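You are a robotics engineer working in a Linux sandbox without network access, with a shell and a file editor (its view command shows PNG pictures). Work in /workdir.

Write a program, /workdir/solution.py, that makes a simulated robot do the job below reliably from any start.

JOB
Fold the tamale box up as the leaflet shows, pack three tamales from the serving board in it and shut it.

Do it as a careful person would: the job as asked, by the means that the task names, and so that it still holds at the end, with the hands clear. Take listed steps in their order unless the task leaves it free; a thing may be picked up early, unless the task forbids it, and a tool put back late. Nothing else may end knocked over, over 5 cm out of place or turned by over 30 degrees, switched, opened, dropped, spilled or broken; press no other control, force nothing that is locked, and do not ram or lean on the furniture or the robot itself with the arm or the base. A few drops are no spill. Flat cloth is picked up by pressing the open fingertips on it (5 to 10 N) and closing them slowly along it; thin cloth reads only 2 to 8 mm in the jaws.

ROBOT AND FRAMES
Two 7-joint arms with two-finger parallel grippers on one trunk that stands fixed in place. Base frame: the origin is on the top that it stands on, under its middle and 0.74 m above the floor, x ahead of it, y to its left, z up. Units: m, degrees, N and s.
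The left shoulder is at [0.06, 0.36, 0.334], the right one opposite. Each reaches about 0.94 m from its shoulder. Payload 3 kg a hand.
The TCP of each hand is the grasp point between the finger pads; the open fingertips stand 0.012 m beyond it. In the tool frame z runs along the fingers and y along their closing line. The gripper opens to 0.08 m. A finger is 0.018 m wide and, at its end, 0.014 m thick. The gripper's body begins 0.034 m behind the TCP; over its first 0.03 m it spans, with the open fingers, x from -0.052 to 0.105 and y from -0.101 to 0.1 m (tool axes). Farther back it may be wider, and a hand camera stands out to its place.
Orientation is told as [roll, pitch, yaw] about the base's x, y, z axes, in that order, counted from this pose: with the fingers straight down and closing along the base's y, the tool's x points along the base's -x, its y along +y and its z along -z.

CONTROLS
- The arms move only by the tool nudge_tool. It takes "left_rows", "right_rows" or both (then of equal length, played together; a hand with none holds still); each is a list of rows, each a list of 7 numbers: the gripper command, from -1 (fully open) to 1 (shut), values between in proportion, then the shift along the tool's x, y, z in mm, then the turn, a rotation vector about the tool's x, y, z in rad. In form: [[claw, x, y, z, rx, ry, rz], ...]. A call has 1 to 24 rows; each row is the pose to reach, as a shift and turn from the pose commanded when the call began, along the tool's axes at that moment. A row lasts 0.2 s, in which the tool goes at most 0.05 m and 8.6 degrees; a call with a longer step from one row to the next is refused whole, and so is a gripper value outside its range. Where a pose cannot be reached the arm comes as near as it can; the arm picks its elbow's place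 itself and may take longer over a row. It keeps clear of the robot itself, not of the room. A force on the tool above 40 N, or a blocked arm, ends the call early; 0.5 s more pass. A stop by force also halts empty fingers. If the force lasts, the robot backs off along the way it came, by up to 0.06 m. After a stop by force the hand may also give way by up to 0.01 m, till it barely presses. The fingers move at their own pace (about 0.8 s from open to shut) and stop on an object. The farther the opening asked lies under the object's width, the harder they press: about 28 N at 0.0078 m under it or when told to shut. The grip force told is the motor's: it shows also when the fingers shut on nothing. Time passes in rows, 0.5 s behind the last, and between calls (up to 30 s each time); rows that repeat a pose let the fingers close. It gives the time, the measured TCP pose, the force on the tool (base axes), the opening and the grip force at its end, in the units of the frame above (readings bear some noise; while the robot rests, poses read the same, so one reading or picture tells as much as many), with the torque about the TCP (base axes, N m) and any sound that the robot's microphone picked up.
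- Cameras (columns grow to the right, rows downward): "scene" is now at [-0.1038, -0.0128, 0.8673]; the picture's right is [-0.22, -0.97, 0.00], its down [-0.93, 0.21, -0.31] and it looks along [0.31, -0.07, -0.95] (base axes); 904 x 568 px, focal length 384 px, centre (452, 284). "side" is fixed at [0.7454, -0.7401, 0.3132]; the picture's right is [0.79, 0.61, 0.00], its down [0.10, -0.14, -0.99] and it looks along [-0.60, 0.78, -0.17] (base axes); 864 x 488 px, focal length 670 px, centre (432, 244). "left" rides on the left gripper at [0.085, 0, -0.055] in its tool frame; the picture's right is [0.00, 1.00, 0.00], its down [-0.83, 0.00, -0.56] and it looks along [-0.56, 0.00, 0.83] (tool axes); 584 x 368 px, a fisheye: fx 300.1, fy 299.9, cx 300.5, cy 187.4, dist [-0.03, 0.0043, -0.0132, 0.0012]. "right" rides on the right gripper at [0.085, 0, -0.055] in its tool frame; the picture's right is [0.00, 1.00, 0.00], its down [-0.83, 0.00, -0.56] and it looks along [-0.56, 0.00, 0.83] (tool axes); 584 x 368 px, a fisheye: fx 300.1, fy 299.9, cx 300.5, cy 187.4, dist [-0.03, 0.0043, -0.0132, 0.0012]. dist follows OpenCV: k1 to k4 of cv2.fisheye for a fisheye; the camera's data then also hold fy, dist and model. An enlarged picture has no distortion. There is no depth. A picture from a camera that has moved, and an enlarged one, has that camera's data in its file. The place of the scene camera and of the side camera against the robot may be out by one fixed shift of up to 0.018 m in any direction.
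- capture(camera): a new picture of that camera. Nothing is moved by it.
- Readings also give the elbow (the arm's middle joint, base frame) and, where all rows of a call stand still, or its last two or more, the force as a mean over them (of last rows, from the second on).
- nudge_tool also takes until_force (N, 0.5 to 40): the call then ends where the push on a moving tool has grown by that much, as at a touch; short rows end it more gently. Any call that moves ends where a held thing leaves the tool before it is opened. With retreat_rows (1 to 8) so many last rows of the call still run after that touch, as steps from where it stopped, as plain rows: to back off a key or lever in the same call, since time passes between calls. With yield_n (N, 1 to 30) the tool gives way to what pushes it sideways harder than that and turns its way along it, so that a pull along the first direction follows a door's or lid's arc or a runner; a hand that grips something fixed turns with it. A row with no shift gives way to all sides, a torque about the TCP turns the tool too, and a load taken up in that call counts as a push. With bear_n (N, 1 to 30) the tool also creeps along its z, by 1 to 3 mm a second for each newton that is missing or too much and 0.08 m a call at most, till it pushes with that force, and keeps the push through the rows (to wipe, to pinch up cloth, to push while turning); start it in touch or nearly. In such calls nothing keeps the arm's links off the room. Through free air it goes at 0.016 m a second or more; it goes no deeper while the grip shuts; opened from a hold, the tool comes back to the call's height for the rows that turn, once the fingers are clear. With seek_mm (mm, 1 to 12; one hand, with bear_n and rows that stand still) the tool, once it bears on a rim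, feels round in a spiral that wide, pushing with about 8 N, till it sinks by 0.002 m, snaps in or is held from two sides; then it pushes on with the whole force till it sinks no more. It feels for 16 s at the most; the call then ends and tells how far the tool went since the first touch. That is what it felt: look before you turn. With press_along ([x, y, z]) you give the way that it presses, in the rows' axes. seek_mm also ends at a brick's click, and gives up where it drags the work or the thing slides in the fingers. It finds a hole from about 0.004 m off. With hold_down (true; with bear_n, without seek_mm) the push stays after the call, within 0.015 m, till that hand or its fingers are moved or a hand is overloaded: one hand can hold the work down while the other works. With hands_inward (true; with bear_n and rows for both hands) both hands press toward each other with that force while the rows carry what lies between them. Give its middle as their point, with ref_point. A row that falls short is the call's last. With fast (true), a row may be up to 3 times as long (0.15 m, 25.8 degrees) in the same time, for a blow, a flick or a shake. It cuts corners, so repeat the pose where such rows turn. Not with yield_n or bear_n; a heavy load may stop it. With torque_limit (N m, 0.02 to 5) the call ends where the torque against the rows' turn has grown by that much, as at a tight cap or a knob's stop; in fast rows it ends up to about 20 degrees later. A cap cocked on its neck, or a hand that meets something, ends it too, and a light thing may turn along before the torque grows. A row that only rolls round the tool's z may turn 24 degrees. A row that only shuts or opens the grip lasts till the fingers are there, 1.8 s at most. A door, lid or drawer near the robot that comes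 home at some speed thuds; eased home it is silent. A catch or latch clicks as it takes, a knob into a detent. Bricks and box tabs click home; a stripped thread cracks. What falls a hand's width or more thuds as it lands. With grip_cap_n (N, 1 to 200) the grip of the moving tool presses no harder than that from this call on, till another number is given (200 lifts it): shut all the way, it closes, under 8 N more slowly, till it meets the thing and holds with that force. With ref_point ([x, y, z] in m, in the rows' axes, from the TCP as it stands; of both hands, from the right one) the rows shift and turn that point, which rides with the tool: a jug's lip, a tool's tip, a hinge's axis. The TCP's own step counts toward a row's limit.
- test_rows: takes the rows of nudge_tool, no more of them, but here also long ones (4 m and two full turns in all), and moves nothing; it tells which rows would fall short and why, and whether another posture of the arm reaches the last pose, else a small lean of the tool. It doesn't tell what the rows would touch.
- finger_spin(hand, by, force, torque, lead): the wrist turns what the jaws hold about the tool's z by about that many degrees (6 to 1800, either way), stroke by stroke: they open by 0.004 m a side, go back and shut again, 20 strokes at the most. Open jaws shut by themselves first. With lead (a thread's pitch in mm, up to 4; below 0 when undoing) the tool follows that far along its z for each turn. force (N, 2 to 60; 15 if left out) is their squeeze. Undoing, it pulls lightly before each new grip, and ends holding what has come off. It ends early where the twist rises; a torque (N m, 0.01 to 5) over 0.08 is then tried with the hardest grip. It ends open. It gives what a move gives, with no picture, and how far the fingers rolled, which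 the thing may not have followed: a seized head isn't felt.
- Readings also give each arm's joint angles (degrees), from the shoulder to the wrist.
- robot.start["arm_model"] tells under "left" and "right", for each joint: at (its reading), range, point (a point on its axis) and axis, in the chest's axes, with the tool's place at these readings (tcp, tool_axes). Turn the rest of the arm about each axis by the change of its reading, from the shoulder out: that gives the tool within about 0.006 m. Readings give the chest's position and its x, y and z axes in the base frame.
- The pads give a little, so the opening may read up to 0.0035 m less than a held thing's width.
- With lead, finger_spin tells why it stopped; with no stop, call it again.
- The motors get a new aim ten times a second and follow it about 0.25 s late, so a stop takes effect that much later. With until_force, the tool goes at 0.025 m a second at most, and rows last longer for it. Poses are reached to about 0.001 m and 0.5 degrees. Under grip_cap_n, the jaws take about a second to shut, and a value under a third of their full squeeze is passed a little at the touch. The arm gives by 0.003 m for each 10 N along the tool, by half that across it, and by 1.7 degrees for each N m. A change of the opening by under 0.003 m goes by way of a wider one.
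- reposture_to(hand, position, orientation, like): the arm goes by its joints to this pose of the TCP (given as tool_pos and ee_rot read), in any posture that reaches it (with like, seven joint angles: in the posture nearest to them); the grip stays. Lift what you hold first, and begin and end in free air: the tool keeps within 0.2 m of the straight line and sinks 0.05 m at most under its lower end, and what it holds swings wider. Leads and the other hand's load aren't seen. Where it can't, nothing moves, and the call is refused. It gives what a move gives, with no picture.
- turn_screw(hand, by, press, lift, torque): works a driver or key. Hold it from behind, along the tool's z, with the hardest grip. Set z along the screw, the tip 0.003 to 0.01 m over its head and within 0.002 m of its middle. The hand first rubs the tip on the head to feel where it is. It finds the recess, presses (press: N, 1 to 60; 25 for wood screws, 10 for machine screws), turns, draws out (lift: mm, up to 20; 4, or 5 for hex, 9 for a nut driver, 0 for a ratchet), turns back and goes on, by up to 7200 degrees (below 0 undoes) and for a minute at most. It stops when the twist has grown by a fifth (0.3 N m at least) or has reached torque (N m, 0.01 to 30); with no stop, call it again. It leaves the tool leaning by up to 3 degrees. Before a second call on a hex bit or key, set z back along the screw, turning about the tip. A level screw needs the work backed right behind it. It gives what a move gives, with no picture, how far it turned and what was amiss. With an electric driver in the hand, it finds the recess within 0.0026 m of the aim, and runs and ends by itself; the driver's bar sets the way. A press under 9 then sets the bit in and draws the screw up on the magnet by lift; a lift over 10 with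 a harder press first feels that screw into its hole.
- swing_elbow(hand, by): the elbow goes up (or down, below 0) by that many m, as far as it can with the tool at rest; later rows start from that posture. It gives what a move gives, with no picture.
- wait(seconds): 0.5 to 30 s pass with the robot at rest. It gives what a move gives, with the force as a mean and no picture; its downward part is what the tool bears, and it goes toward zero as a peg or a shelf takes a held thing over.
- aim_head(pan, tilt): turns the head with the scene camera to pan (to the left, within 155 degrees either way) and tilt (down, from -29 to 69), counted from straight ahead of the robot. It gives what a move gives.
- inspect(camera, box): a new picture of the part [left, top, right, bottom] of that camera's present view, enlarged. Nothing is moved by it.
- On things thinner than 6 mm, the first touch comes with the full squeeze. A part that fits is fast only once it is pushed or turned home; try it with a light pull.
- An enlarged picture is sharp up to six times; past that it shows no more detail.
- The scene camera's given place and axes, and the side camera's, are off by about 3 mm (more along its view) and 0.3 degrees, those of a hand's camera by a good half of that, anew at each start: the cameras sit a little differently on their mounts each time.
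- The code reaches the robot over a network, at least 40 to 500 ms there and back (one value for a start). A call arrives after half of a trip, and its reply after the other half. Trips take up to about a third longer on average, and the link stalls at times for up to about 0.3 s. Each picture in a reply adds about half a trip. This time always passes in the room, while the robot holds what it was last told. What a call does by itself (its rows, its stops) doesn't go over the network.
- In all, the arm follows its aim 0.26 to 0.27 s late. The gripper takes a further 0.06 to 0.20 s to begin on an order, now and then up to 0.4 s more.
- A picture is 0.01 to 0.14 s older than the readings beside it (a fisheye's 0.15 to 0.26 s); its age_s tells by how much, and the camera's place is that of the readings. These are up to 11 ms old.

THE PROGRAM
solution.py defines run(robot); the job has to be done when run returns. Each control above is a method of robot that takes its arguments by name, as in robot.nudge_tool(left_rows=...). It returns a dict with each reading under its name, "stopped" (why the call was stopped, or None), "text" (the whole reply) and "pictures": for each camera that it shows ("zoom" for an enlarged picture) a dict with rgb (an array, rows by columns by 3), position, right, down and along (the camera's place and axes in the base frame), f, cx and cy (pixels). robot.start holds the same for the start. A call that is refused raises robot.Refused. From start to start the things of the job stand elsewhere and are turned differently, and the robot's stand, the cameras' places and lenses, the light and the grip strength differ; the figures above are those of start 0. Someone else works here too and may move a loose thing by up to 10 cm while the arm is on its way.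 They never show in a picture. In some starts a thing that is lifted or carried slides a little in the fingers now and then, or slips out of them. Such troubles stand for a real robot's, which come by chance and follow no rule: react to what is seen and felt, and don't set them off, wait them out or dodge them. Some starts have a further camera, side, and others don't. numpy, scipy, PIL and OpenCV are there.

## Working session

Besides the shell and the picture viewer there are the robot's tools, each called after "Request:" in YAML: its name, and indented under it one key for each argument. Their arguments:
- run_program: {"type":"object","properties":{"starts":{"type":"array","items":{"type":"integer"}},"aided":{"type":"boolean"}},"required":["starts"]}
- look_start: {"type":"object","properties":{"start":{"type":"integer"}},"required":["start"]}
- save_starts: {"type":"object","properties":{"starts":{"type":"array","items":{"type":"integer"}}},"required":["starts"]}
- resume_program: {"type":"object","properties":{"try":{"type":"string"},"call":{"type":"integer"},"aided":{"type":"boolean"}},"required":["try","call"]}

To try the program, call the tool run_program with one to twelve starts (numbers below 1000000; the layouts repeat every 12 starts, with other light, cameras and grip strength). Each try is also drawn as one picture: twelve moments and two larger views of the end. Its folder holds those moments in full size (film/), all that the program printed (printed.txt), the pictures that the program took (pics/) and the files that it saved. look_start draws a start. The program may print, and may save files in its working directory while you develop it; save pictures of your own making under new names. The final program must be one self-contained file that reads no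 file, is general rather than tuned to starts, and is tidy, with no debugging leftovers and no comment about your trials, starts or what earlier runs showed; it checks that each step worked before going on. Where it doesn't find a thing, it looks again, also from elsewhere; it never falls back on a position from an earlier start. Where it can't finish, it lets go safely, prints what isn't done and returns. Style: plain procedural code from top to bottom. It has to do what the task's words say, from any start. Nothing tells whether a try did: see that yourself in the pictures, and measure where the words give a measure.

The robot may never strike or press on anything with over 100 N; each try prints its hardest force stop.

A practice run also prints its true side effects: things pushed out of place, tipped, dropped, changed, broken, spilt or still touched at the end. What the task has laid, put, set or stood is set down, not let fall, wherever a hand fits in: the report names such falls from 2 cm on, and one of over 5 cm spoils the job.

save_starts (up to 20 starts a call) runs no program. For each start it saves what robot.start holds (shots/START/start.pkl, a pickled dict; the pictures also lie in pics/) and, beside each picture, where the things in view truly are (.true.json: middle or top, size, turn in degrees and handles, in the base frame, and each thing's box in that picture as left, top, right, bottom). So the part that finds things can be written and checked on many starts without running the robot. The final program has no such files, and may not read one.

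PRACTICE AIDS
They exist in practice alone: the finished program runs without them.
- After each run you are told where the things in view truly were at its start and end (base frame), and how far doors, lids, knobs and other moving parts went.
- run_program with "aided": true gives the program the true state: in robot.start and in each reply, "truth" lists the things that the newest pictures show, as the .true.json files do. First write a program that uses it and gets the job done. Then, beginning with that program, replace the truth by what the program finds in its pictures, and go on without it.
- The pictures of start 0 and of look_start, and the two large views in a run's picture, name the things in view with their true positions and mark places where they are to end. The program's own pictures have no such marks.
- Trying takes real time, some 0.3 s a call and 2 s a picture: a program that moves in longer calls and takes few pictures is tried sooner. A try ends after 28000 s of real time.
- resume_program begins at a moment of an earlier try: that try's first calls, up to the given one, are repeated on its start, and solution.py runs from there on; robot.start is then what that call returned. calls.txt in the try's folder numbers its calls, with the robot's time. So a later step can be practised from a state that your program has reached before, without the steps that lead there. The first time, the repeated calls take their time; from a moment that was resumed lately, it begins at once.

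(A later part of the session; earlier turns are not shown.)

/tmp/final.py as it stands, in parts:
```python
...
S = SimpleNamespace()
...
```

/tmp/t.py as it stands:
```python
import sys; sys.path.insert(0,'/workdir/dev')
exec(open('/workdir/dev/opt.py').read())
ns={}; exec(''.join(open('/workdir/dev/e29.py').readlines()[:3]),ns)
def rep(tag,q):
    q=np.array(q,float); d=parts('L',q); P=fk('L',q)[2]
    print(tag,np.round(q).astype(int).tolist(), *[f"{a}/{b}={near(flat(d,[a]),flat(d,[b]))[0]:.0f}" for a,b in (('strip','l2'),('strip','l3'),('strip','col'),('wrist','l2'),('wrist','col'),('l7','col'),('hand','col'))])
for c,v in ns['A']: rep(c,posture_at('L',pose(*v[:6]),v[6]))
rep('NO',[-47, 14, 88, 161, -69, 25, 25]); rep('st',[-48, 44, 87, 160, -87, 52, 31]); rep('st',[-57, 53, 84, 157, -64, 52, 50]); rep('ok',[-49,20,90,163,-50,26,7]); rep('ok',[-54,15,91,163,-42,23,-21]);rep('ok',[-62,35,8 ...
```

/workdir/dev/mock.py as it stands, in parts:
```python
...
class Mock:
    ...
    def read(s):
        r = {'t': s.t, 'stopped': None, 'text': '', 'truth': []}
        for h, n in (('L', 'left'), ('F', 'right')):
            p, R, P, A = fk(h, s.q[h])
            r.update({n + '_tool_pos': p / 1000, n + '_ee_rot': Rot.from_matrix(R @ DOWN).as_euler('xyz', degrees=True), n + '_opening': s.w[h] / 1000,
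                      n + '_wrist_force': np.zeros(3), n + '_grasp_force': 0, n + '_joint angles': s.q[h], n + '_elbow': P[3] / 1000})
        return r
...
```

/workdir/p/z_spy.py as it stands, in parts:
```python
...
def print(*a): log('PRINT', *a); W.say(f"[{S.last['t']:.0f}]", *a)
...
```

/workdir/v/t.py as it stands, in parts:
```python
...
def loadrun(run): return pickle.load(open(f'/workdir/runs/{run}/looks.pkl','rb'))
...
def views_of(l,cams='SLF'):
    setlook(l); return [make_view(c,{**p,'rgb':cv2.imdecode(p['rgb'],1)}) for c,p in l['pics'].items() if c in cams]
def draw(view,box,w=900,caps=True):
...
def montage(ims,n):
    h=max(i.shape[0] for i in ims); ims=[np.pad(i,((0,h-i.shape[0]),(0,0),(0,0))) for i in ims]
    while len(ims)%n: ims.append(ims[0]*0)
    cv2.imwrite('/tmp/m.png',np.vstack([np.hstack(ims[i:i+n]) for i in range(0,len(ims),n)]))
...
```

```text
truly, at the end (base frame, m): tamale box middle [0.246, 0.041, 0.002], turned -178.0 degrees; tamale middle [0.247, 0.14, 0.049], turned -170.0 degrees; tamale box inside top [0.246, 0.039, 0.003], turned -178.0 degrees; tamale middle [0.064, 0.195, 0.022], turned 175.0 degrees; tamale middle [0.146, 0.195, 0.022], turned -180.0 degrees; tamale box lid flap middle [0.253, -0.196, 0.124], turned to 56.8 degrees (shut 90.0, open 0.0); tamale box left lid wing middle [0.332, -0.127, 0.084], turned to 94.0 degrees (shut 90.0, open 0.0); tamale box wall top middle [0.244, 0.112, 0.055], turned to 84.1 degrees (shut 90.0, open 0.0); tamale box left front ear middle [0.301, 0.114, 0.028], turned to 89.6 degrees (shut 90.0, open 0.0); tamale box front wall middle [0.244, 0.115, 0.028], turned to 89.5 degrees (shut 90.0, open 0.0); box leaflet middle [0.461, -0.203, 0.133], turned -90.0 degrees; tamale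 box inner wall middle [0.244, 0.108, 0.029], turned to 95.0 degrees (shut 90.0, open 0.0); tamale box lid middle [0.251, -0.137, 0.066], turned to -0.1 degrees (shut 90.0, open 0.0); tamale box left side middle [0.333, 0.044, 0.028], turned to 89.2 degrees (shut 90.0, open 0.0); tamale box right front ear middle [0.186, 0.11, 0.029], turned to 89.6 degrees (shut 90.0, open 0.0); tamale box right lid wing middle [0.171, -0.132, 0.084], turned to 93.8 degrees (shut 90.0, open 0.0)
truly, parts that move: tamale box left lid wing turns from 90 (shut) to 0 (open) degrees: 0 at the start, 0 to 172 on the way, 94 at the end; tamale box left back ear turns from 90 (shut) to 0 (open) degrees: 0 at the start, 0 to 170.4 on the way, 88.9 at the end; tamale box left front ear turns from 90 (shut) to 0 (open) degrees: -0 at the start, -0 to 132.6 on the way, 89.6 at the end; tamale box inner wall turns from 90 (shut) to 0 (open) degrees: -0 at the start, -6.9 to 108.4 on the way, 95 at the end; tamale box wall top turns from 90 (shut) to 0 (open) degrees: -0 at the start, -0 to 97.9 on the way, 84.1 at the end; tamale box front wall turns from 90 (shut) to 0 (open) degrees: -0 at the start, -3.8 to 90.6 on the way, 89.5 at the end; tamale box left side turns from 90 (shut) to 0 (open) degrees: -0 at the start, -0 to 115 on the way, 89.2 at the end; tamale box back wall turns from 90 (shut) to 0 (open) degrees: -0 at the start, -3.7 to 33.1 on the way, 31.7 at the end
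[671] Trying to pack three tamales: the tamale slipped out of the fingers.
[688] Trying to pack three tamales: a tamale is no longer where it was.
[702] Trying to pack three tamales: a tamale is no longer where it was.
[716] Trying to pack three tamales: a tamale is no longer where it was.
[730] Trying to pack three tamales: a tamale is no longer where it was.
[744] Trying to pack three tamales: a tamale is no longer where it was.
[750] Stopped: six attempts failed. Not done: pack three tamales, shut the box.

start 75: the program ran to its end; ended at 965 s after 484 calls; force stops 2, the hardest at 40 N; side effects: none; picture: runs/088_start75/film.png
truly, at the start (base frame, m): tamale box middle [0.214, -0.113, 0.002], turned 176.0 degrees; tamale middle [0.146, 0.195, 0.022], turned -180.0 degrees; tamale box inside top [0.214, -0.115, 0.003], turned 176.0 degrees; tamale middle [0.064, 0.195, 0.022], turned 175.0 degrees; tamale middle [0.228, 0.195, 0.022], turned -175.0 degrees; door lever middle [0.772, 0.612, 0.281], turned to -0.0 degrees (shut 0.0, open 40.0); box leaflet middle [0.483, -0.201, 0.133], turned -86.0 degrees
truly, at the end (base frame, m): tamale box middle [0.246, 0.047, 0.002], turned 179.0 degrees; tamale middle [0.301, 0.042, 0.013], turned 178.0 degrees; tamale box inside top [0.246, 0.045, 0.003], turned 179.0 degrees; tamale middle [0.191, 0.045, 0.013], turned 178.0 degrees; tamale middle [0.247, 0.043, 0.013], turned 178.0 degrees; tamale box wall top middle [0.247, 0.118, 0.055], turned to 82.6 degrees (shut 90.0, open 0.0); tamale box left front ear middle [0.305, 0.116, 0.028], turned to 89.6 degrees (shut 90.0, open 0.0); tamale box front wall middle [0.248, 0.121, 0.028], turned to 89.5 degrees (shut 90.0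, open 0.0); tamale box inner wall middle [0.247, 0.114, 0.029], turned to 96.5 degrees (shut 90.0, open 0.0); tamale box lid flap middle [0.247, 0.109, 0.029], turned to 86.2 degrees (shut 90.0, open 0.0); box leaflet middle [0.483, -0.201, 0.133], turned -86.0 degrees; tamale box right front ear middle [0.19, 0.119, 0.028], turned to 89.6 degrees (shut 90.0, open 0.0); tamale box left side middle [0.332, 0.044, 0.028], turned to 89.5 degrees (shut 90.0, open 0.0); tamale box left lid wing middle [0.326, 0.04, 0.033], turned to 94.1 degrees (shut 90.0, open 0.0); tamale box lid middle [0.245, 0.04, 0.053], turned to 93.6 degrees (shut 90.0, open 0.0); serving board middle [0.147, 0.195, 0.006], turned -90.0 degrees
truly, parts that move: door lever turns from 0 (shut) to 40 (open) degrees: -0 at the start, -0 to -0 on the way, -0 at the end; tamale box left lid wing turns from 90 (shut) to 0 (open) degrees: 0 at the start, 0 to 172 on the way, 94.1 at the end; tamale box left back ear turns from 90 (shut) to 0 (open) degrees: 0 at the start, -0.1 to 172 on the way, 89.8 at the end; tamale box lid flap turns from 90 (shut) to 0 (open) degrees: 0 at the start, 0 to 113.6 on the way, 86.2 at the end; tamale box lid turns from 90 (shut) to 0 (open) degrees: 0 at the start, -2.3 to 93.6 on the way, 93.6 at the end; tamale box inner wall turns from 90 (shut) to 0 (open) degrees: -0 at the start, -6.9 to 105.9 on the way, 96.5 at the end; tamale box wall top turns from 90 (shut) to 0 (open) degrees: -0 at the start, -0 to 97.2 on the way, 82.6 at the end; tamale box left front ear turns from 90 (shut) to 0 (open) degrees: -0 at the start, -0 to 131.4 on the way, 89.6 at the end
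[433] Trying to fold the back ears in: the box slipped out of the fingers.
[458] Trying to fold the back ears in: the box has slid to the tips of the fingers.
[472] While letting go: a pose is out of reach.
[474] While letting go: a pose is out of reach.
[476] While letting go: a pose is out of reach.
[816] Trying to pack three tamales: the tamale is not between the fingers.
[964] The box is folded, packed with three tamales and shut.

start 76: the program ran to its end; ended at 979 s after 408 calls; force stops 1, the hardest at 40 N; side effects: none; picture: runs/088_start76/film.png
truly, at the start (base frame, m): tamale box middle [0.163, -0.103, 0.002], turned 171.0 degrees; tamale middle [0.064, 0.195, 0.022], turned 175.0 degrees; tamale box inside top [0.162, -0.105, 0.003], turned 171.0 degrees; tamale middle [0.228, 0.195, 0.022], turned -175.0 degrees; tamale middle [0.146, 0.195, 0.022], turned -180.0 degrees; box leaflet middle [0.442, -0.232, 0.133], turned -108.0 degrees; tamale box left front ear middle [0.289, -0.021, 0.002], turned to -0.0 degrees (shut 90.0, open 0.0); tamale box left side middle [0.274, -0.12, 0.002], turned to -0.0 degrees (shut 90.0, open 0.0); serving board middle [0.146, 0.195, 0.006], turned -90.0 degrees
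truly, at the end (base frame, m): tamale box middle [0.246, 0.045, 0.002], turned -178.0 degrees; tamale middle [0.3, 0.045, 0.013], turned -178.0 degrees; tamale box inside top [0.246, 0.043, 0.003], turned -178.0 degrees; tamale middle [0.194, 0.044, 0.013], turned -179.0 degrees; tamale middle [0.248, 0.043, 0.013], turned -178.0 degrees; tamale box wall top middle [0.244, 0.116, 0.055], turned to 87.7 degrees (shut 90.0, open 0.0); tamale box left front ear middle [0.301, 0.118, 0.028], turned to 89.6 degrees (shut 90.0, open 0.0); tamale box front wall middle [0.244, 0.119, 0.028], turned to 89.5 degrees (shut 90.0, open 0.0); tamale box inner wall middle [0.244, 0.112, 0.029], turned to 91.6 degrees (shut 90.0, open 0.0); tamale box lid flap middle [0.244, 0.108, 0.03], turned to 86.8 degrees (shut 90.0, open 0.0); box leaflet middle [0.478, -0.245, 0.133], turned -108.0 degrees; tamale box left lid wing middle [0.326, 0.043, 0.033], turned to 95.9 degrees (shut 90.0, open 0.0); tamale box left side middle [0.332, 0.047, 0.028], turned to 89.4 degrees (shut 90.0, open 0.0); tamale box right front ear middle [0.186, 0.114, 0.028], turned to 89.6 degrees (shut 90.0, open 0.0); tamale box lid middle [0.246, 0.038, 0.053], turned to 93.0 degrees (shut 90.0, open 0.0); serving board middle [0.146, 0.195, 0.006], turned -90.0 degrees
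truly, parts that move: tamale box left front ear turns from 90 (shut) to 0 (open) degrees: -0 at the start, -0 to 126 on the way, 89.6 at the end; tamale box left side turns from 90 (shut) to 0 (open) degrees: -0 at the start, -0 to 110.1 on the way, 89.4 at the end; door lever turns from 0 (shut) to 40 (open) degrees: -0 at the start, -0 to -0 on the way, -0 at the end; tamale box left lid wing turns from 90 (shut) to 0 (open) degrees: 0 at the start, 0 to 172 on the way, 95.9 at the end; tamale box left back ear turns from 90 (shut) to 0 (open) degrees: 0 at the start, 0 to 172 on the way, 89.9 at the end; tamale box inner wall turns from 90 (shut) to 0 (open) degrees: -0 at the start, -6.9 to 107.9 on the way, 91.6 at the end; tamale box wall top turns from 90 (shut) to 0 (open) degrees: -0 at the start, -0 to 97.8 on the way, 87.7 at the end; tamale box front wall turns from 90 (shut) to 0 (open) degrees: -0 at the start, -5.8 to 90.5 on the way, 89.5 at the end
[978] The box is folded, packed with three tamales and shut.

start 78: the program ran to its end; ended at 1042 s after 442 calls; force stops 1, the hardest at 40 N; side effects: none; picture: runs/088_start78/film.png
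truly, at the start (base frame, m): tamale box middle [0.209, -0.141, 0.002], turned -174.0 degrees; tamale middle [0.228, 0.195, 0.022], turned -175.0 degrees; tamale box inside top [0.209, -0.143, 0.003], turned -174.0 degrees; tamale middle [0.064, 0.195, 0.022], turned 175.0 degrees; tamale middle [0.146, 0.195, 0.022], turned -180.0 degrees; box leaflet middle [0.459, -0.215, 0.133], turned -83.0 degrees; door lever middle [0.772, 0.612, 0.281], turned to -0.0 degrees (shut 0.0, open 40.0); tamale box left back ear middle [0.332, -0.228, 0.002], turned to 0.0 degrees (shut 90.0, open 0.0); tamale box left side middle [0.321, -0.129, 0.002], turned to -0.0 degrees (shut 90.0, open 0.0)
truly, at the end (base frame, m): tamale box middle [0.244, 0.044, 0.002], turned -179.0 degrees; tamale middle [0.302, 0.044, 0.013], turned -179.0 degrees; tamale box inside top [0.244, 0.042, 0.003], turned -179.0 degrees; tamale middle [0.189, 0.038, 0.013], turned -179.0 degrees; tamale middle [0.245, 0.04, 0.013], turned -179.0 degrees; tamale box wall top middle [0.243, 0.115, 0.055], turned to 83.3 degrees (shut 90.0, open 0.0); tamale box left front ear middle [0.3, 0.116, 0.028], turned to 89.6 degrees (shut 90.0, open 0.0); tamale box front wall middle [0.243, 0.118, 0.028], turned to 89.5 degrees (shut 90.0, open 0.0); tamale box inner wall middle [0.243, 0.111, 0.029], turned to 95.9 degrees (shut 90.0, open 0.0); tamale box lid flap middle [0.243, 0.107, 0.03], turned to 86.7 degrees (shut 90.0, open 0.0); box leaflet middle [0.488, -0.212, 0.133], turned -83.0 degrees; tamale box left lid wing middle [0.324, 0.041, 0.033], turned to 95.9 degrees (shut 90.0, open 0.0); tamale box left side middle [0.331, 0.045, 0.028], turned to 89.4 degrees (shut 90.0, open 0.0); tamale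 box right front ear middle [0.185, 0.114, 0.028], turned to 89.6 degrees (shut 90.0, open 0.0); tamale box lid middle [0.244, 0.037, 0.053], turned to 93.1 degrees (shut 90.0, open 0.0); serving board middle [0.15, 0.195, 0.006], turned -90.0 degrees
truly, parts that move: door lever turns from 0 (shut) to 40 (open) degrees: -0 at the start, -0 to -0 on the way, -0 at the end; tamale box left back ear turns from 90 (shut) to 0 (open) degrees: 0 at the start, -0.1 to 172 on the way, 89.6 at the end; tamale box left side turns from 90 (shut) to 0 (open) degrees: -0 at the start, -0 to 114.7 on the way, 89.4 at the end; tamale box left lid wing turns from 90 (shut) to 0 (open) degrees: 0 at the start, 0 to 172 on the way, 95.9 at the end; tamale box lid flap turns from 90 (shut) to 0 (open) degrees: 0 at the start, -0.4 to 114.1 on the way, 86.7 at the end; tamale box lid turns from 90 (shut) to 0 (open) degrees: 0 at the start, -1.9 to 93.1 on the way, 93.1 at the end; tamale box inner wall turns from 90 (shut) to 0 (open) degrees: -0 at the start, -7 to 108.8 on the way, 95.9 at the end; tamale box left front ear turns from 90 (shut) to 0 (open) degrees: -0 at the start, -0 to 129.5 on the way, 89.6 at the end
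[903] Trying to pack three tamales: a finger met something beside the tamale.
[1041] The box is folded, packed with three tamales and shut.

start 79: the program ran to its end; ended at 918 s after 410 calls; force stops 1, the hardest at 40 N; side effects: none; picture: runs/088_start79/film.png
truly, at the start (base frame, m): tamale box middle [0.139, -0.133, 0.002], turned 174.0 degrees; tamale middle [0.146, 0.195, 0.022], turned -180.0 degrees; tamale box inside top [0.139, -0.135, 0.003], turned 174.0 degrees; tamale middle [0.228, 0.195, 0.022], turned -175.0 degrees; tamale middle [0.064, 0.195, 0.022], turned 175.0 degrees; box leaflet middle [0.466, -0.182, 0.133], turned -87.0 degrees; tamale box left side middle [0.252, -0.144, 0.002], turned to -0.0 degrees (shut 90.0, open 0.0); tamale box left front ear middle [0.261, -0.045, 0.002], turned to -0.0 degrees (shut 90.0, open 0.0)
truly, at the end (base frame, m): tamale box middle [0.246, 0.044, 0.002], turned -179.0 degrees; tamale middle [0.299, 0.042, 0.013], turned -178.0 degrees; tamale box inside top [0.246, 0.042, 0.003], turned -179.0 degrees; tamale middle [0.192, 0.038, 0.013], turned -178.0 degrees; tamale middle [0.246, 0.039, 0.013], turned -178.0 degrees; tamale box wall top middle [0.244, 0.115, 0.055], turned to 87.5 degrees (shut 90.0, open 0.0); tamale box left front ear middle [0.302, 0.116, 0.028], turned to 89.6 degrees (shut 90.0, open 0.0); tamale box front wall middle [0.244, 0.119, 0.028], turned to 89.5 degrees (shut 90.0, open 0.0); tamale box inner wall middle [0.244, 0.111, 0.029], turned to 91.8 degrees (shut 90.0, open 0.0); tamale box lid flap middle [0.244, 0.107, 0.03], turned to 87.6 degrees (shut 90.0, open 0.0); box leaflet middle [0.466, -0.182, 0.133], turned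 -87.0 degrees; tamale box left lid wing middle [0.326, 0.043, 0.033], turned to 95.0 degrees (shut 90.0, open 0.0); tamale box left side middle [0.332, 0.046, 0.028], turned to 89.4 degrees (shut 90.0, open 0.0); tamale box right front ear middle [0.187, 0.114, 0.028], turned to 89.6 degrees (shut 90.0, open 0.0); tamale box lid middle [0.246, 0.038, 0.053], turned to 92.4 degrees (shut 90.0, open 0.0); serving board middle [0.146, 0.195, 0.006], turned -90.0 degrees
truly, parts that move: tamale box left side turns from 90 (shut) to 0 (open) degrees: -0 at the start, -0 to 115.2 on the way, 89.4 at the end; tamale box left front ear turns from 90 (shut) to 0 (open) degrees: -0 at the start, -0 to 128.2 on the way, 89.6 at the end; tamale box left lid wing turns from 90 (shut) to 0 (open) degrees: 0 at the start, 0 to 172 on the way, 95 at the end; tamale box left back ear turns from 90 (shut) to 0 (open) degrees: 0 at the start, -0.2 to 172 on the way, 89.5 at the end; tamale box inner wall turns from 90 (shut) to 0 (open) degrees: -0 at the start, -6.6 to 109.6 on the way, 91.8 at the end; tamale box wall top turns from 90 (shut) to 0 (open) degrees: -0 at the start, -0 to 97.8 on the way, 87.5 at the end; tamale box front wall turns from 90 (shut) to 0 (open) degrees: -0 at the start, -2.3 to 90.6 on the way, 89.5 at the end; tamale box back wall turns from 90 (shut) to 0 (open) degrees: -0 at the start, -9.5 to 90.5 on the way, 88.6 at the end
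[918] The box is folded, packed with three tamales and shut.

start 80: the program ran to its end; ended at 899 s after 392 calls; force stops 1, the hardest at 40 N; side effects: none; picture: runs/088_start80/film.png
truly, at the start (base frame, m): tamale box middle [0.192, -0.109, 0.002], turned -172.0 degrees; tamale middle [0.228, 0.195, 0.022], turned -175.0 degrees; tamale box inside top [0.192, -0.111, 0.003], turned -172.0 degrees; tamale middle [0.146, 0.195, 0.022], turned -180.0 degrees; tamale middle [0.064, 0.195, 0.022], turned 175.0 degrees; box leaflet middle [0.49, -0.182, 0.133], turned -80.0 degrees; door lever middle [0.772, 0.612, 0.281], turned to -0.0 degrees (shut 0.0, open 40.0); tamale box left back ear middle [0.318, -0.193, 0.002], turned to 0.0 degrees (shut 90.0, open 0.0); tamale box left side middle [0.304, -0.094, 0.002], turned to -0.0 degrees (shut 90.0, open 0.0); tamale box left lid wing middle [0.32, -0.293, 0.002], turned to 0.0 degrees (shut 90.0, open 0.0); tamale box left front ear middle [0.291, 0.005, 0.002], turned to -0.0 degrees (shut 90.0, open 0.0); tamale box back wall middle [0.206, -0.209, 0.002], turned to -0.0 degrees (shut 90.0, open 0.0); tamale box lid middle [0.219, -0.304, 0.002], turned to 0.0 degrees (shut 90.0, open 0.0); tamale box front wall middle [0.179, -0.009, 0.002], turned to -0.0 degrees (shut 90.0, open 0.0); tamale box wall top middle [0.175, 0.02, 0.002], turned to -0.0 degrees (shut 90.0, open 0.0)
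truly, at the end (base frame, m): tamale box middle [0.244, 0.044, 0.002], turned -179.0 degrees; tamale middle [0.297, 0.041, 0.013], turned -179.0 degrees; tamale box inside top [0.244, 0.043, 0.003], turned -179.0 degrees; tamale middle [0.19, 0.04, 0.013], turned -179.0 degrees; tamale middle [0.244, 0.041, 0.013], turned -179.0 degrees; tamale box wall top middle [0.242, 0.115, 0.055], turned to 87.3 degrees (shut 90.0, open 0.0); tamale box left front ear middle [0.299, 0.117, 0.028], turned to 89.6 degrees (shut 90.0, open 0.0); tamale box front wall middle [0.242, 0.119, 0.028], turned to 89.5 degrees (shut 90.0, open 0.0); tamale box inner wall middle [0.242, 0.112, 0.029], turned to 91.9 degrees (shut 90.0, open 0.0); tamale box lid flap middle [0.242, 0.107, 0.032], turned to 87.6 degrees (shut 90.0, open 0.0); box leaflet middle [0.49, -0.182, 0.133], turned -80.0 degrees; tamale box left lid wing middle [0.324, 0.043, 0.034], turned to 95.3 degrees (shut 90.0, open 0.0); tamale box left side middle [0.33, 0.046, 0.028], turned to 89.3 degrees (shut 90.0, open 0.0); tamale box right front ear middle [0.185, 0.114, 0.028], turned to 89.6 degrees (shut 90.0, open 0.0); tamale box lid middle [0.244, 0.038, 0.054], turned to 92.2 degrees (shut 90.0, open 0.0); serving board middle [0.146, 0.195, 0.006], turned -90.0 degrees
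truly, parts that move: door lever turns from 0 (shut) to 40 (open) degrees: -0 at the start, -0 to -0 on the way, -0 at the end; tamale box left back ear turns from 90 (shut) to 0 (open) degrees: 0 at the start, 0 to 172 on the way, 90.2 at the end; tamale box left side turns from 90 (shut) to 0 (open) degrees: -0 at the start, -0 to 115.2 on the way, 89.3 at the end; tamale box left lid wing turns from 90 (shut) to 0 (open) degrees: 0 at the start, 0 to 172 on the way, 95.3 at the end; tamale box left front ear turns from 90 (shut) to 0 (open) degrees: -0 at the start, -0 to 129.1 on the way, 89.6 at the end; tamale box back wall turns from 90 (shut) to 0 (open) degrees: -0 at the start, -8.6 to 90.5 on the way, 88.1 at the end; tamale box lid turns from 90 (shut) to 0 (open) degrees: 0 at the start, -2.4 to 92.2 on the way, 92.2 at the end; tamale box front wall turns from 90 (shut) to 0 (open) degrees: -0 at the start, -5.4 to 90.5 on the way, 89.5 at the end
[899] The box is folded, packed with three tamales and shut.

start 81: the program ran to its end; ended at 962 s after 443 calls; force stops 1, the hardest at 40 N; side effects: none; picture: runs/088_start81/film.png
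truly, at the start (base frame, m): tamale box middle [0.168, -0.154, 0.002], turned 154.0 degrees; tamale middle [0.064, 0.195, 0.022], turned 175.0 degrees; tamale box inside top [0.167, -0.156, 0.003], turned 154.0 degrees; tamale middle [0.228, 0.195, 0.022], turned -175.0 degrees; tamale middle [0.146, 0.195, 0.022], turned -180.0 degrees; box leaflet middle [0.446, -0.17, 0.133], turned -90.0 degrees; door lever middle [0.772, 0.612, 0.281], turned to -0.0 degrees (shut 0.0, open 40.0); tamale box left front ear middle [0.313, -0.113, 0.002], turned to -0.0 degrees (shut 90.0, open 0.0)
truly, at the end (base frame, m): tamale box middle [0.244, 0.044, 0.002], turned -179.0 degrees; tamale middle [0.3, 0.041, 0.013], turned -179.0 degrees; tamale box inside top [0.244, 0.042, 0.003], turned -179.0 degrees; tamale middle [0.187, 0.039, 0.013], turned -179.0 degrees; tamale middle [0.244, 0.04, 0.013], turned -178.0 degrees; tamale box wall top middle [0.242, 0.115, 0.055], turned to 87.1 degrees (shut 90.0, open 0.0); tamale box left front ear middle [0.3, 0.116, 0.028], turned to 89.6 degrees (shut 90.0, open 0.0); tamale box front wall middle [0.242, 0.118, 0.028], turned to 89.5 degrees (shut 90.0, open 0.0); tamale box inner wall middle [0.242, 0.111, 0.029], turned to 92.2 degrees (shut 90.0, open 0.0); tamale box lid flap middle [0.243, 0.106, 0.031], turned to 86.6 degrees (shut 90.0, open 0.0); box leaflet middle [0.47, -0.171, 0.133], turned -90.0 degrees; tamale box left lid wing middle [0.324, 0.041, 0.033], turned to 94.7 degrees (shut 90.0, open 0.0); tamale box left side middle [0.331, 0.045, 0.028], turned to 89.4 degrees (shut 90.0, open 0.0); tamale box right front ear middle [0.185, 0.113, 0.028], turned to 89.6 degrees (shut 90.0, open 0.0); tamale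 box lid middle [0.244, 0.036, 0.054], turned to 93.1 degrees (shut 90.0, open 0.0); serving board middle [0.146, 0.195, 0.006], turned -90.0 degrees
truly, parts that move: door lever turns from 0 (shut) to 40 (open) degrees: -0 at the start, -0 to -0 on the way, -0 at the end; tamale box left front ear turns from 90 (shut) to 0 (open) degrees: -0 at the start, -0 to 129.7 on the way, 89.6 at the end; tamale box left back ear turns from 90 (shut) to 0 (open) degrees: 0 at the start, 0 to 172 on the way, 89.7 at the end; tamale box left side turns from 90 (shut) to 0 (open) degrees: -0 at the start, -0 to 108.9 on the way, 89.4 at the end; tamale box inner wall turns from 90 (shut) to 0 (open) degrees: -0 at the start, -6.8 to 107.3 on the way, 92.2 at the end; tamale box wall top turns from 90 (shut) to 0 (open) degrees: -0 at the start, -0 to 97.8 on the way, 87.1 at the end; tamale box front wall turns from 90 (shut) to 0 (open) degrees: -0 at the start, -1.5 to 90.6 on the way, 89.5 at the end; tamale box right front ear turns from 90 (shut) to 0 (open) degrees: -0 at the start, -32.5 to 121.4 on the way, 89.6 at the end
[751] Trying to pack three tamales: a finger met something beside the tamale.
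[775] Trying to pack three tamales: a finger met something beside the tamale.
[962] The box is folded, packed with three tamales and shut.

start 82: the program ran to its end; ended at 879 s after 395 calls; force stops 1, the hardest at 40 N; side effects: none; picture: runs/088_start82/film.png
truly, at the start (base frame, m): tamale box middle [0.199, 0.117, 0.002], turned 9.0 degrees; tamale middle [0.072, -0.195, 0.022], turned 5.0 degrees; tamale box inside top [0.198, 0.118, 0.003], turned 9.0 degrees; tamale middle [0.154, -0.195, 0.022], turned 0.0 degrees; tamale middle [0.236, -0.195, 0.022], turned -5.0 degrees; tamale box right front ear middle [0.326, 0.035, 0.002], turned to -0.0 degrees (shut 90.0, open 0.0); tamale box right side middle [0.311, 0.134, 0.002], turned to -0.0 degrees (shut 90.0, open 0.0); tamale box right back ear middle [0.295, 0.233, 0.002], turned to 0.0 degrees (shut 90.0, open 0.0)
truly, at the end (base frame, m): tamale box middle [0.243, -0.048, 0.002], turned -2.0 degrees; tamale middle [0.299, -0.047, 0.013], turned -2.0 degrees; tamale box inside top [0.243, -0.046, 0.003], turned -2.0 degrees; tamale middle [0.19, -0.042, 0.013], turned -1.0 degrees; tamale middle [0.245, -0.045, 0.013], turned -2.0 degrees; tamale box wall top middle [0.241, -0.119, 0.055], turned to 83.3 degrees (shut 90.0, open 0.0); tamale box right front ear middle [0.298, -0.121, 0.028], turned to 89.6 degrees (shut 90.0, open 0.0); tamale box front wall middle [0.241, -0.122, 0.028], turned to 89.5 degrees (shut 90.0, open 0.0); tamale box inner wall middle [0.241, -0.115, 0.029], turned to 95.9 degrees (shut 90.0, open 0.0); tamale box lid flap middle [0.241, -0.111, 0.03], turned to 86.5 degrees (shut 90.0, open 0.0); tamale box right side middle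 [0.33, -0.051, 0.028], turned to 89.4 degrees (shut 90.0, open 0.0); tamale box right lid wing middle [0.324, -0.046, 0.033], turned to 94.6 degrees (shut 90.0, open 0.0); tamale box left front ear middle [0.184, -0.117, 0.028], turned to 89.6 degrees (shut 90.0, open 0.0); tamale box lid middle [0.243, -0.041, 0.053], turned to 93.3 degrees (shut 90.0, open 0.0); serving board middle [0.154, -0.195, 0.006], turned 90.0 degrees; tamale box right back ear middle [0.303, 0.021, 0.028], turned to 89.5 degrees (shut 90.0, open 0.0)
truly, parts that move: tamale box right front ear turns from 90 (shut) to 0 (open) degrees: -0 at the start, -0 to 126.7 on the way, 89.6 at the end; tamale box right side turns from 90 (shut) to 0 (open) degrees: -0 at the start, -0 to 115.3 on the way, 89.4 at the end; tamale box right back ear turns from 90 (shut) to 0 (open) degrees: 0 at the start, -0.1 to 172 on the way, 89.5 at the end; tamale box right lid wing turns from 90 (shut) to 0 (open) degrees: 0 at the start, 0 to 172 on the way, 94.6 at the end; tamale box inner wall turns from 90 (shut) to 0 (open) degrees: -0 at the start, -7 to 107.1 on the way, 95.9 at the end; tamale box wall top turns from 90 (shut) to 0 (open) degrees: -0 at the start, -0 to 97.8 on the way, 83.3 at the end; tamale box front wall turns from 90 (shut) to 0 (open) degrees: -0 at the start, -5.3 to 90.5 on the way, 89.5 at the end; tamale box left front ear turns from 90 (shut) to 0 (open) degrees: -0 at the start, -36 to 121.7 on the way, 89.6 at the end
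[846] (moved) shut the box
[878] The box is folded, packed with three tamales and shut.

start 86: the program ran to its end; ended at 859 s after 420 calls; force stops 1, the hardest at 40 N; side effects: none; picture: runs/088_start86/film.png
truly, at the start (base frame, m): tamale box middle [0.137, -0.144, 0.002], turned 171.0 degrees; tamale middle [0.178, 0.195, 0.022], turned -175.0 degrees; tamale box inside top [0.137, -0.145, 0.003], turned 171.0 degrees; tamale middle [0.014, 0.195, 0.022], turned 175.0 degrees; tamale middle [0.096, 0.195, 0.022], turned 180.0 degrees; door lever middle [0.722, 0.611, 0.281], turned to -0.0 degrees (shut 0.0, open 40.0); box leaflet middle [0.411, -0.19, 0.133], turned -90.0 degrees; tamale box left front ear middle [0.265, -0.063, 0.002], turned to -0.0 degrees (shut 90.0, open 0.0)
truly, at the end (base frame, m): tamale box middle [0.246, 0.047, 0.002], turned -179.0 degrees; tamale middle [0.303, 0.046, 0.013], turned -178.0 degrees; tamale box inside top [0.246, 0.045, 0.003], turned -179.0 degrees; tamale middle [0.189, 0.044, 0.013], turned 180.0 degrees; tamale middle [0.247, 0.044, 0.013], turned -179.0 degrees; tamale box wall top middle [0.245, 0.118, 0.055], turned to 85.9 degrees (shut 90.0, open 0.0); tamale box left front ear middle [0.302, 0.118, 0.028], turned to 89.6 degrees (shut 90.0, open 0.0); tamale box front wall middle [0.245, 0.121, 0.028], turned to 89.5 degrees (shut 90.0, open 0.0); box leaflet middle [0.454, -0.191, 0.133], turned -90.0 degrees; tamale box inner wall middle [0.245, 0.114, 0.029], turned to 93.3 degrees (shut 90.0, open 0.0); tamale box lid flap middle [0.245, 0.11, 0.031], turned to 87.6 degrees (shut 90.0, open 0.0); tamale box left lid wing middle [0.327, 0.044, 0.034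], turned to 93.8 degrees (shut 90.0, open 0.0); tamale box left side middle [0.333, 0.048, 0.028], turned to 89.3 degrees (shut 90.0, open 0.0); tamale box right front ear middle [0.187, 0.117, 0.028], turned to 89.6 degrees (shut 90.0, open 0.0); tamale box lid middle [0.246, 0.04, 0.054], turned to 92.2 degrees (shut 90.0, open 0.0); tamale box left back ear middle [0.304, -0.024, 0.028], turned to 89.5 degrees (shut 90.0, open 0.0)
truly, parts that move: door lever turns from 0 (shut) to 40 (open) degrees: -0 at the start, -0 to -0 on the way, -0 at the end; tamale box left front ear turns from 90 (shut) to 0 (open) degrees: -0 at the start, -0 to 129.7 on the way, 89.6 at the end; tamale box left lid wing turns from 90 (shut) to 0 (open) degrees: 0 at the start, 0 to 172 on the way, 93.8 at the end; tamale box left back ear turns from 90 (shut) to 0 (open) degrees: 0 at the start, -0.1 to 172 on the way, 89.5 at the end; tamale box inner wall turns from 90 (shut) to 0 (open) degrees: -0 at the start, -7 to 108.6 on the way, 93.3 at the end; tamale box wall top turns from 90 (shut) to 0 (open) degrees: -0 at the start, -0 to 98.3 on the way, 85.9 at the end; tamale box front wall turns from 90 (shut) to 0 (open) degrees: -0 at the start, -4.2 to 90.5 on the way, 89.5 at the end; tamale box left side turns from 90 (shut) to 0 (open) degrees: -0 at the start, -0 to 115.2 on the way, 89.3 at the end
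[859] The box is folded, packed with three tamales and shut.
```

```bash
cd /workdir && export OMP_NUM_THREADS=1 && sed -n '/== pack/,$p' runs/088_start73/log.txt | cut -c1-170 | head -24; sed -n '/== fold the back ears/,/== fold the near wing/p' runs/088_start75/log.txt | cut -c1-150 | uniq | head -48; cat > /tmp/o2.py <<'P'
exec(open('/workdir/v/t.py').read())
L=loadrun('088_start73'); S.seats=L[-1]['seats']
ims=[]
for l in L[-3:-1]:
    v=views_of(l)[0]; ims.append(draw(v,None,700,False)); print([(t['centre'],t['yaw'],t['tilt']) for t in l['tam']])
montage(ims,2)
P
python3 /tmp/o2.py
```

```text
== pack three tamales t=652.9
pack:1391 t=656 go F  |  box=245,-43,-2
   tamales #66 66,-194,6 146,-194,-3 228,-192,-6 | true 228,-195,-5,22 64,-195,5,22 146,-195,0,22
take_tamale:1358 t=657 L=82,234,270 f=-0,0,-0 w=57.3 |  box=245,-43,-2
take_tamale:1359 t=661 go L  |  box=245,-43,-2
   tamales #67 228,-196,-6 | true 228,-195,-5,22 64,-195,5,22 146,-195,0,22
take_tamale:1364 t=663 L=-11,-152,41 f=-0,-0,-1 w=57.3 |  box=245,-43,-2
take_tamale:1366 t=665 L=-13,-153,17 f=1,0,0 w=57.3 |  box=245,-43,-2
take_tamale:1369 t=667 L=-13,-152,17 f=-0,-0,-0 w=34.0 |  box=245,-43,-2
take_tamale:1376 t=669 L=-14,-152,81 f=1,-1,-1 w=34.0 |  box=245,-43,-2
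   STOP in row 9 (right hand): the held thing left the tool; the commanded pose is now the measured one
put_tamale:1381 t=671 L=26,-31,84 f=-1,-1,0 w=23.6 |  box=246,-41,-2
PRINT Trying to pack three tamales: the tamale slipped out of the fingers.
withdraw:1020 t=672 L=26,-31,84 f=-0,-0,0 w=35.3 |  box=246,-41,-2
withdraw:1021 t=674 L=25,-25,143 f=0,0,1 w=35.3 |  box=246,-41,-2
clear_hands:1035 t=678 go L  |  box=246,-41,-2
clear_hands:1035 t=680 go F  |  box=246,-41,-2
   measure #68 S share=0.91 err [0.9 2.4 0.5] F=91(89) cpu=0.6
pack:1391 t=682 go F  |  box=246,-41,-2
   tamales #69 66,-194,6 146,-194,-3 258,-142,-33 | true 247,-140,-10,49 64,-195,5,22 146,-195,0,22
take_tamale:1358 t=684 L=83,230,270 f=0,0,-0 w=57.3 |  box=246,-41,-2
take_tamale:1359 t=688 go L  |  box=246,-41,-2
   tamales #70 228,-140,18 254,-122,-72 | true 247,-140,-10,49 64,-195,5,22 146,-195,0,22
PRINT Trying to pack three tamales: a tamale is no longer where it was.
== fold the back ears in t=364.5
pinch:921 t=366 F=126,-223,190 f=0,0,-0 w=50.2 |  box=189,-20,5
pinch:922 t=369 go F  |  box=189,-20,5
   measure #37 SF share=0.93 err [1.9 1.0 0.4]  cpu=0.1
pinch:924 t=371 F=87,-44,26 f=1,0,-0 w=50.2 |  box=189,-20,5
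pinch:926 t=373 F=87,-44,26 f=-0,0,-0 w=24.4 |  box=189,-20,5
pinch:927 t=377 F=87,-44,26 f=0,-0,-0 w=2.9 |  box=190,-20,5
hoist:959 t=380 F=87,-45,26 f=0,-0,-0 w=2.9 | back=-6 box=211,-21,5 up=77 tilt=2
   measure #40 SLF share=0.55 err [1.8 -3.9 0.7 -0.2 -5.1]  cpu=0.2
   measure #40 SLF share=0.57 err [1.8 -3.8 0.7 -0.2 -5.1]  cpu=0.2
   measure #40 SLF share=0.59 err [1.6 -2.9 0.6 0.1 -3.9]  cpu=0.2
   measure #40 SLF share=0.57 err [1.8 -3.8 0.7 -0.2 -5.1]  cpu=0.2
follow_slip:674 t=384 F=87,-43,25 f=2,-3,-1 w=2.9 | back=-9 box=212,-15,4 up=79 tilt=5
fold_back_ears:1228 t=388 F=87,-42,25 f=0,-0,-1 w=2.9 | back=-3 box=282,-142,33 up=79 tilt=5
fold_ear:1005 t=389 L=226,253,190 f=-0,0,0 w=39.4 |  box=281,-142,33 up=79 tilt=5
fold_ear:1006 t=391 go L  | lid=-2 box=281,-142,33 up=79 tilt=5
   measure #43 SLF share=0.67 err [0.6 1.0 0.7 -1.9 -1.2]  cpu=0.2
fold_ear:1009 t=395 L=87,107,8 f=1,-2,2 w=39.6 | back=-8 box=282,-144,33 up=76 tilt=2
fold_ear:1010 t=398 L=23,92,24 f=-0,1,1 w=39.3 | Fbe=77 back=-4 box=282,-144,33 up=78 tilt=3
fold_ear:1011 t=402 L=47,37,30 f=-1,1,0 w=39.1 | Fbe=172 box=282,-143,32 up=78 tilt=3
fold_ear:1013 t=405 L=26,96,88 f=-1,-0,0 w=39.6 | Fbe=91 box=282,-143,33 up=78 tilt=3
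fold_back_ears:1232 t=408 F=86,-43,25 f=0,0,-1 w=2.5 |  box=295,-117,28 up=78 tilt=3
fold_ear:1005 t=408 L=-5,80,89 f=0,0,-0 w=39.6 |  box=295,-117,28 up=78 tilt=3
fold_ear:1006 t=410 go L  |  box=294,-117,28 up=78 tilt=3
   measure #46 SLF share=0.53 err [0.6 0.7 -0.1 -0.2 -1.6]  cpu=0.2
   measure #46 SLF share=0.47 err [0.7 0.0 0.1 -1.4 -3.2]  cpu=0.2
fold_ear:1009 t=413 L=-106,108,20 f=-1,-1,-0 w=39.6 |  box=295,-117,28 up=78 tilt=3
fold_ear:1010 t=417 L=-24,92,36 f=0,1,-0 w=39.6 | Nbe=75 box=295,-118,28 up=78 tilt=3
fold_ear:1011 t=421 L=-46,36,41 f=1,-0,-0 w=39.5 | Nbe=172 box=295,-118,28 up=78 tilt=3
fold_ear:1013 t=424 L=-27,96,99 f=1,-0,0 w=39.5 | Nbe=90 box=295,-117,28 up=78 tilt=3
fold_back_ears:1234 t=427 go L  |  box=295,-117,28 up=78 tilt=3
set_down:965 t=429 F=87,-43,25 f=0,-0,-1 w=3.1 |  box=295,-117,28 up=78 tilt=3
set_down:966 t=433 F=86,-43,25 f=0,-0,-0 w=0.3 |  box=212,-30,-4
PRINT Trying to fold the back ears in: the box slipped out of the fingers.
withdraw:1020 t=434 F=86,-43,25 f=-0,-0,-0 w=12.1 |  box=212,-30,-4
withdraw:1021 t=436 F=86,-51,84 f=0,0,-0 w=12.1 |  box=212,-30,-4
clear_hands:1035 t=438 go F  |  box=212,-30,-4
   measure #47 S share=0.99 err [1.5 0.7 0.4] F=90(89) Fbe=92(90) Nbe=91(90) cpu=0.9
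pinch:921 t=440 F=132,-194,190 f=-0,-0,0 w=49.9 |  box=212,-30,-4
pinch:922 t=443 go F  |  box=212,-30,-4
   measure #49 SF share=0.99 err [2.1 1.0 0.5]  cpu=0.1
pinch:924 t=445 F=86,-45,25 f=0,1,-0 w=49.9 |  box=212,-30,-4
pinch:926 t=447 F=86,-44,26 f=0,-0,0 w=24.1 |  box=212,-30,-4
pinch:927 t=451 F=86,-44,25 f=0,-0,0 w=3.1 |  box=213,-30,-3
hoist:959 t=454 F=86,-45,26 f=0,-0,-1 w=2.1 |  box=216,-37,-3 up=47 tilt=6
   measure #52 SLF share=0.53 err [1.6 0.2 -0.3 -2.5 0.0]  cpu=0.2
   measure #52 SLF share=0.54 err [1.6 0.2 -0.3 -2.5 0.1]  cpu=0.2
   measure #52 SLF share=0.53 err [1.6 0.2 -0.3 -2.5 0.1]  cpu=0.2
[([0.247, 0.14, 0.049], -170.0, 38), ([0.064, 0.195, 0.022], 175.0, 0), ([0.146, 0.195, 0.022], -180.0, 0)]
[([0.247, 0.14, 0.049], -170.0, 38), ([0.064, 0.195, 0.022], 175.0, 0), ([0.146, 0.195, 0.022], -180.0, 0)]
```

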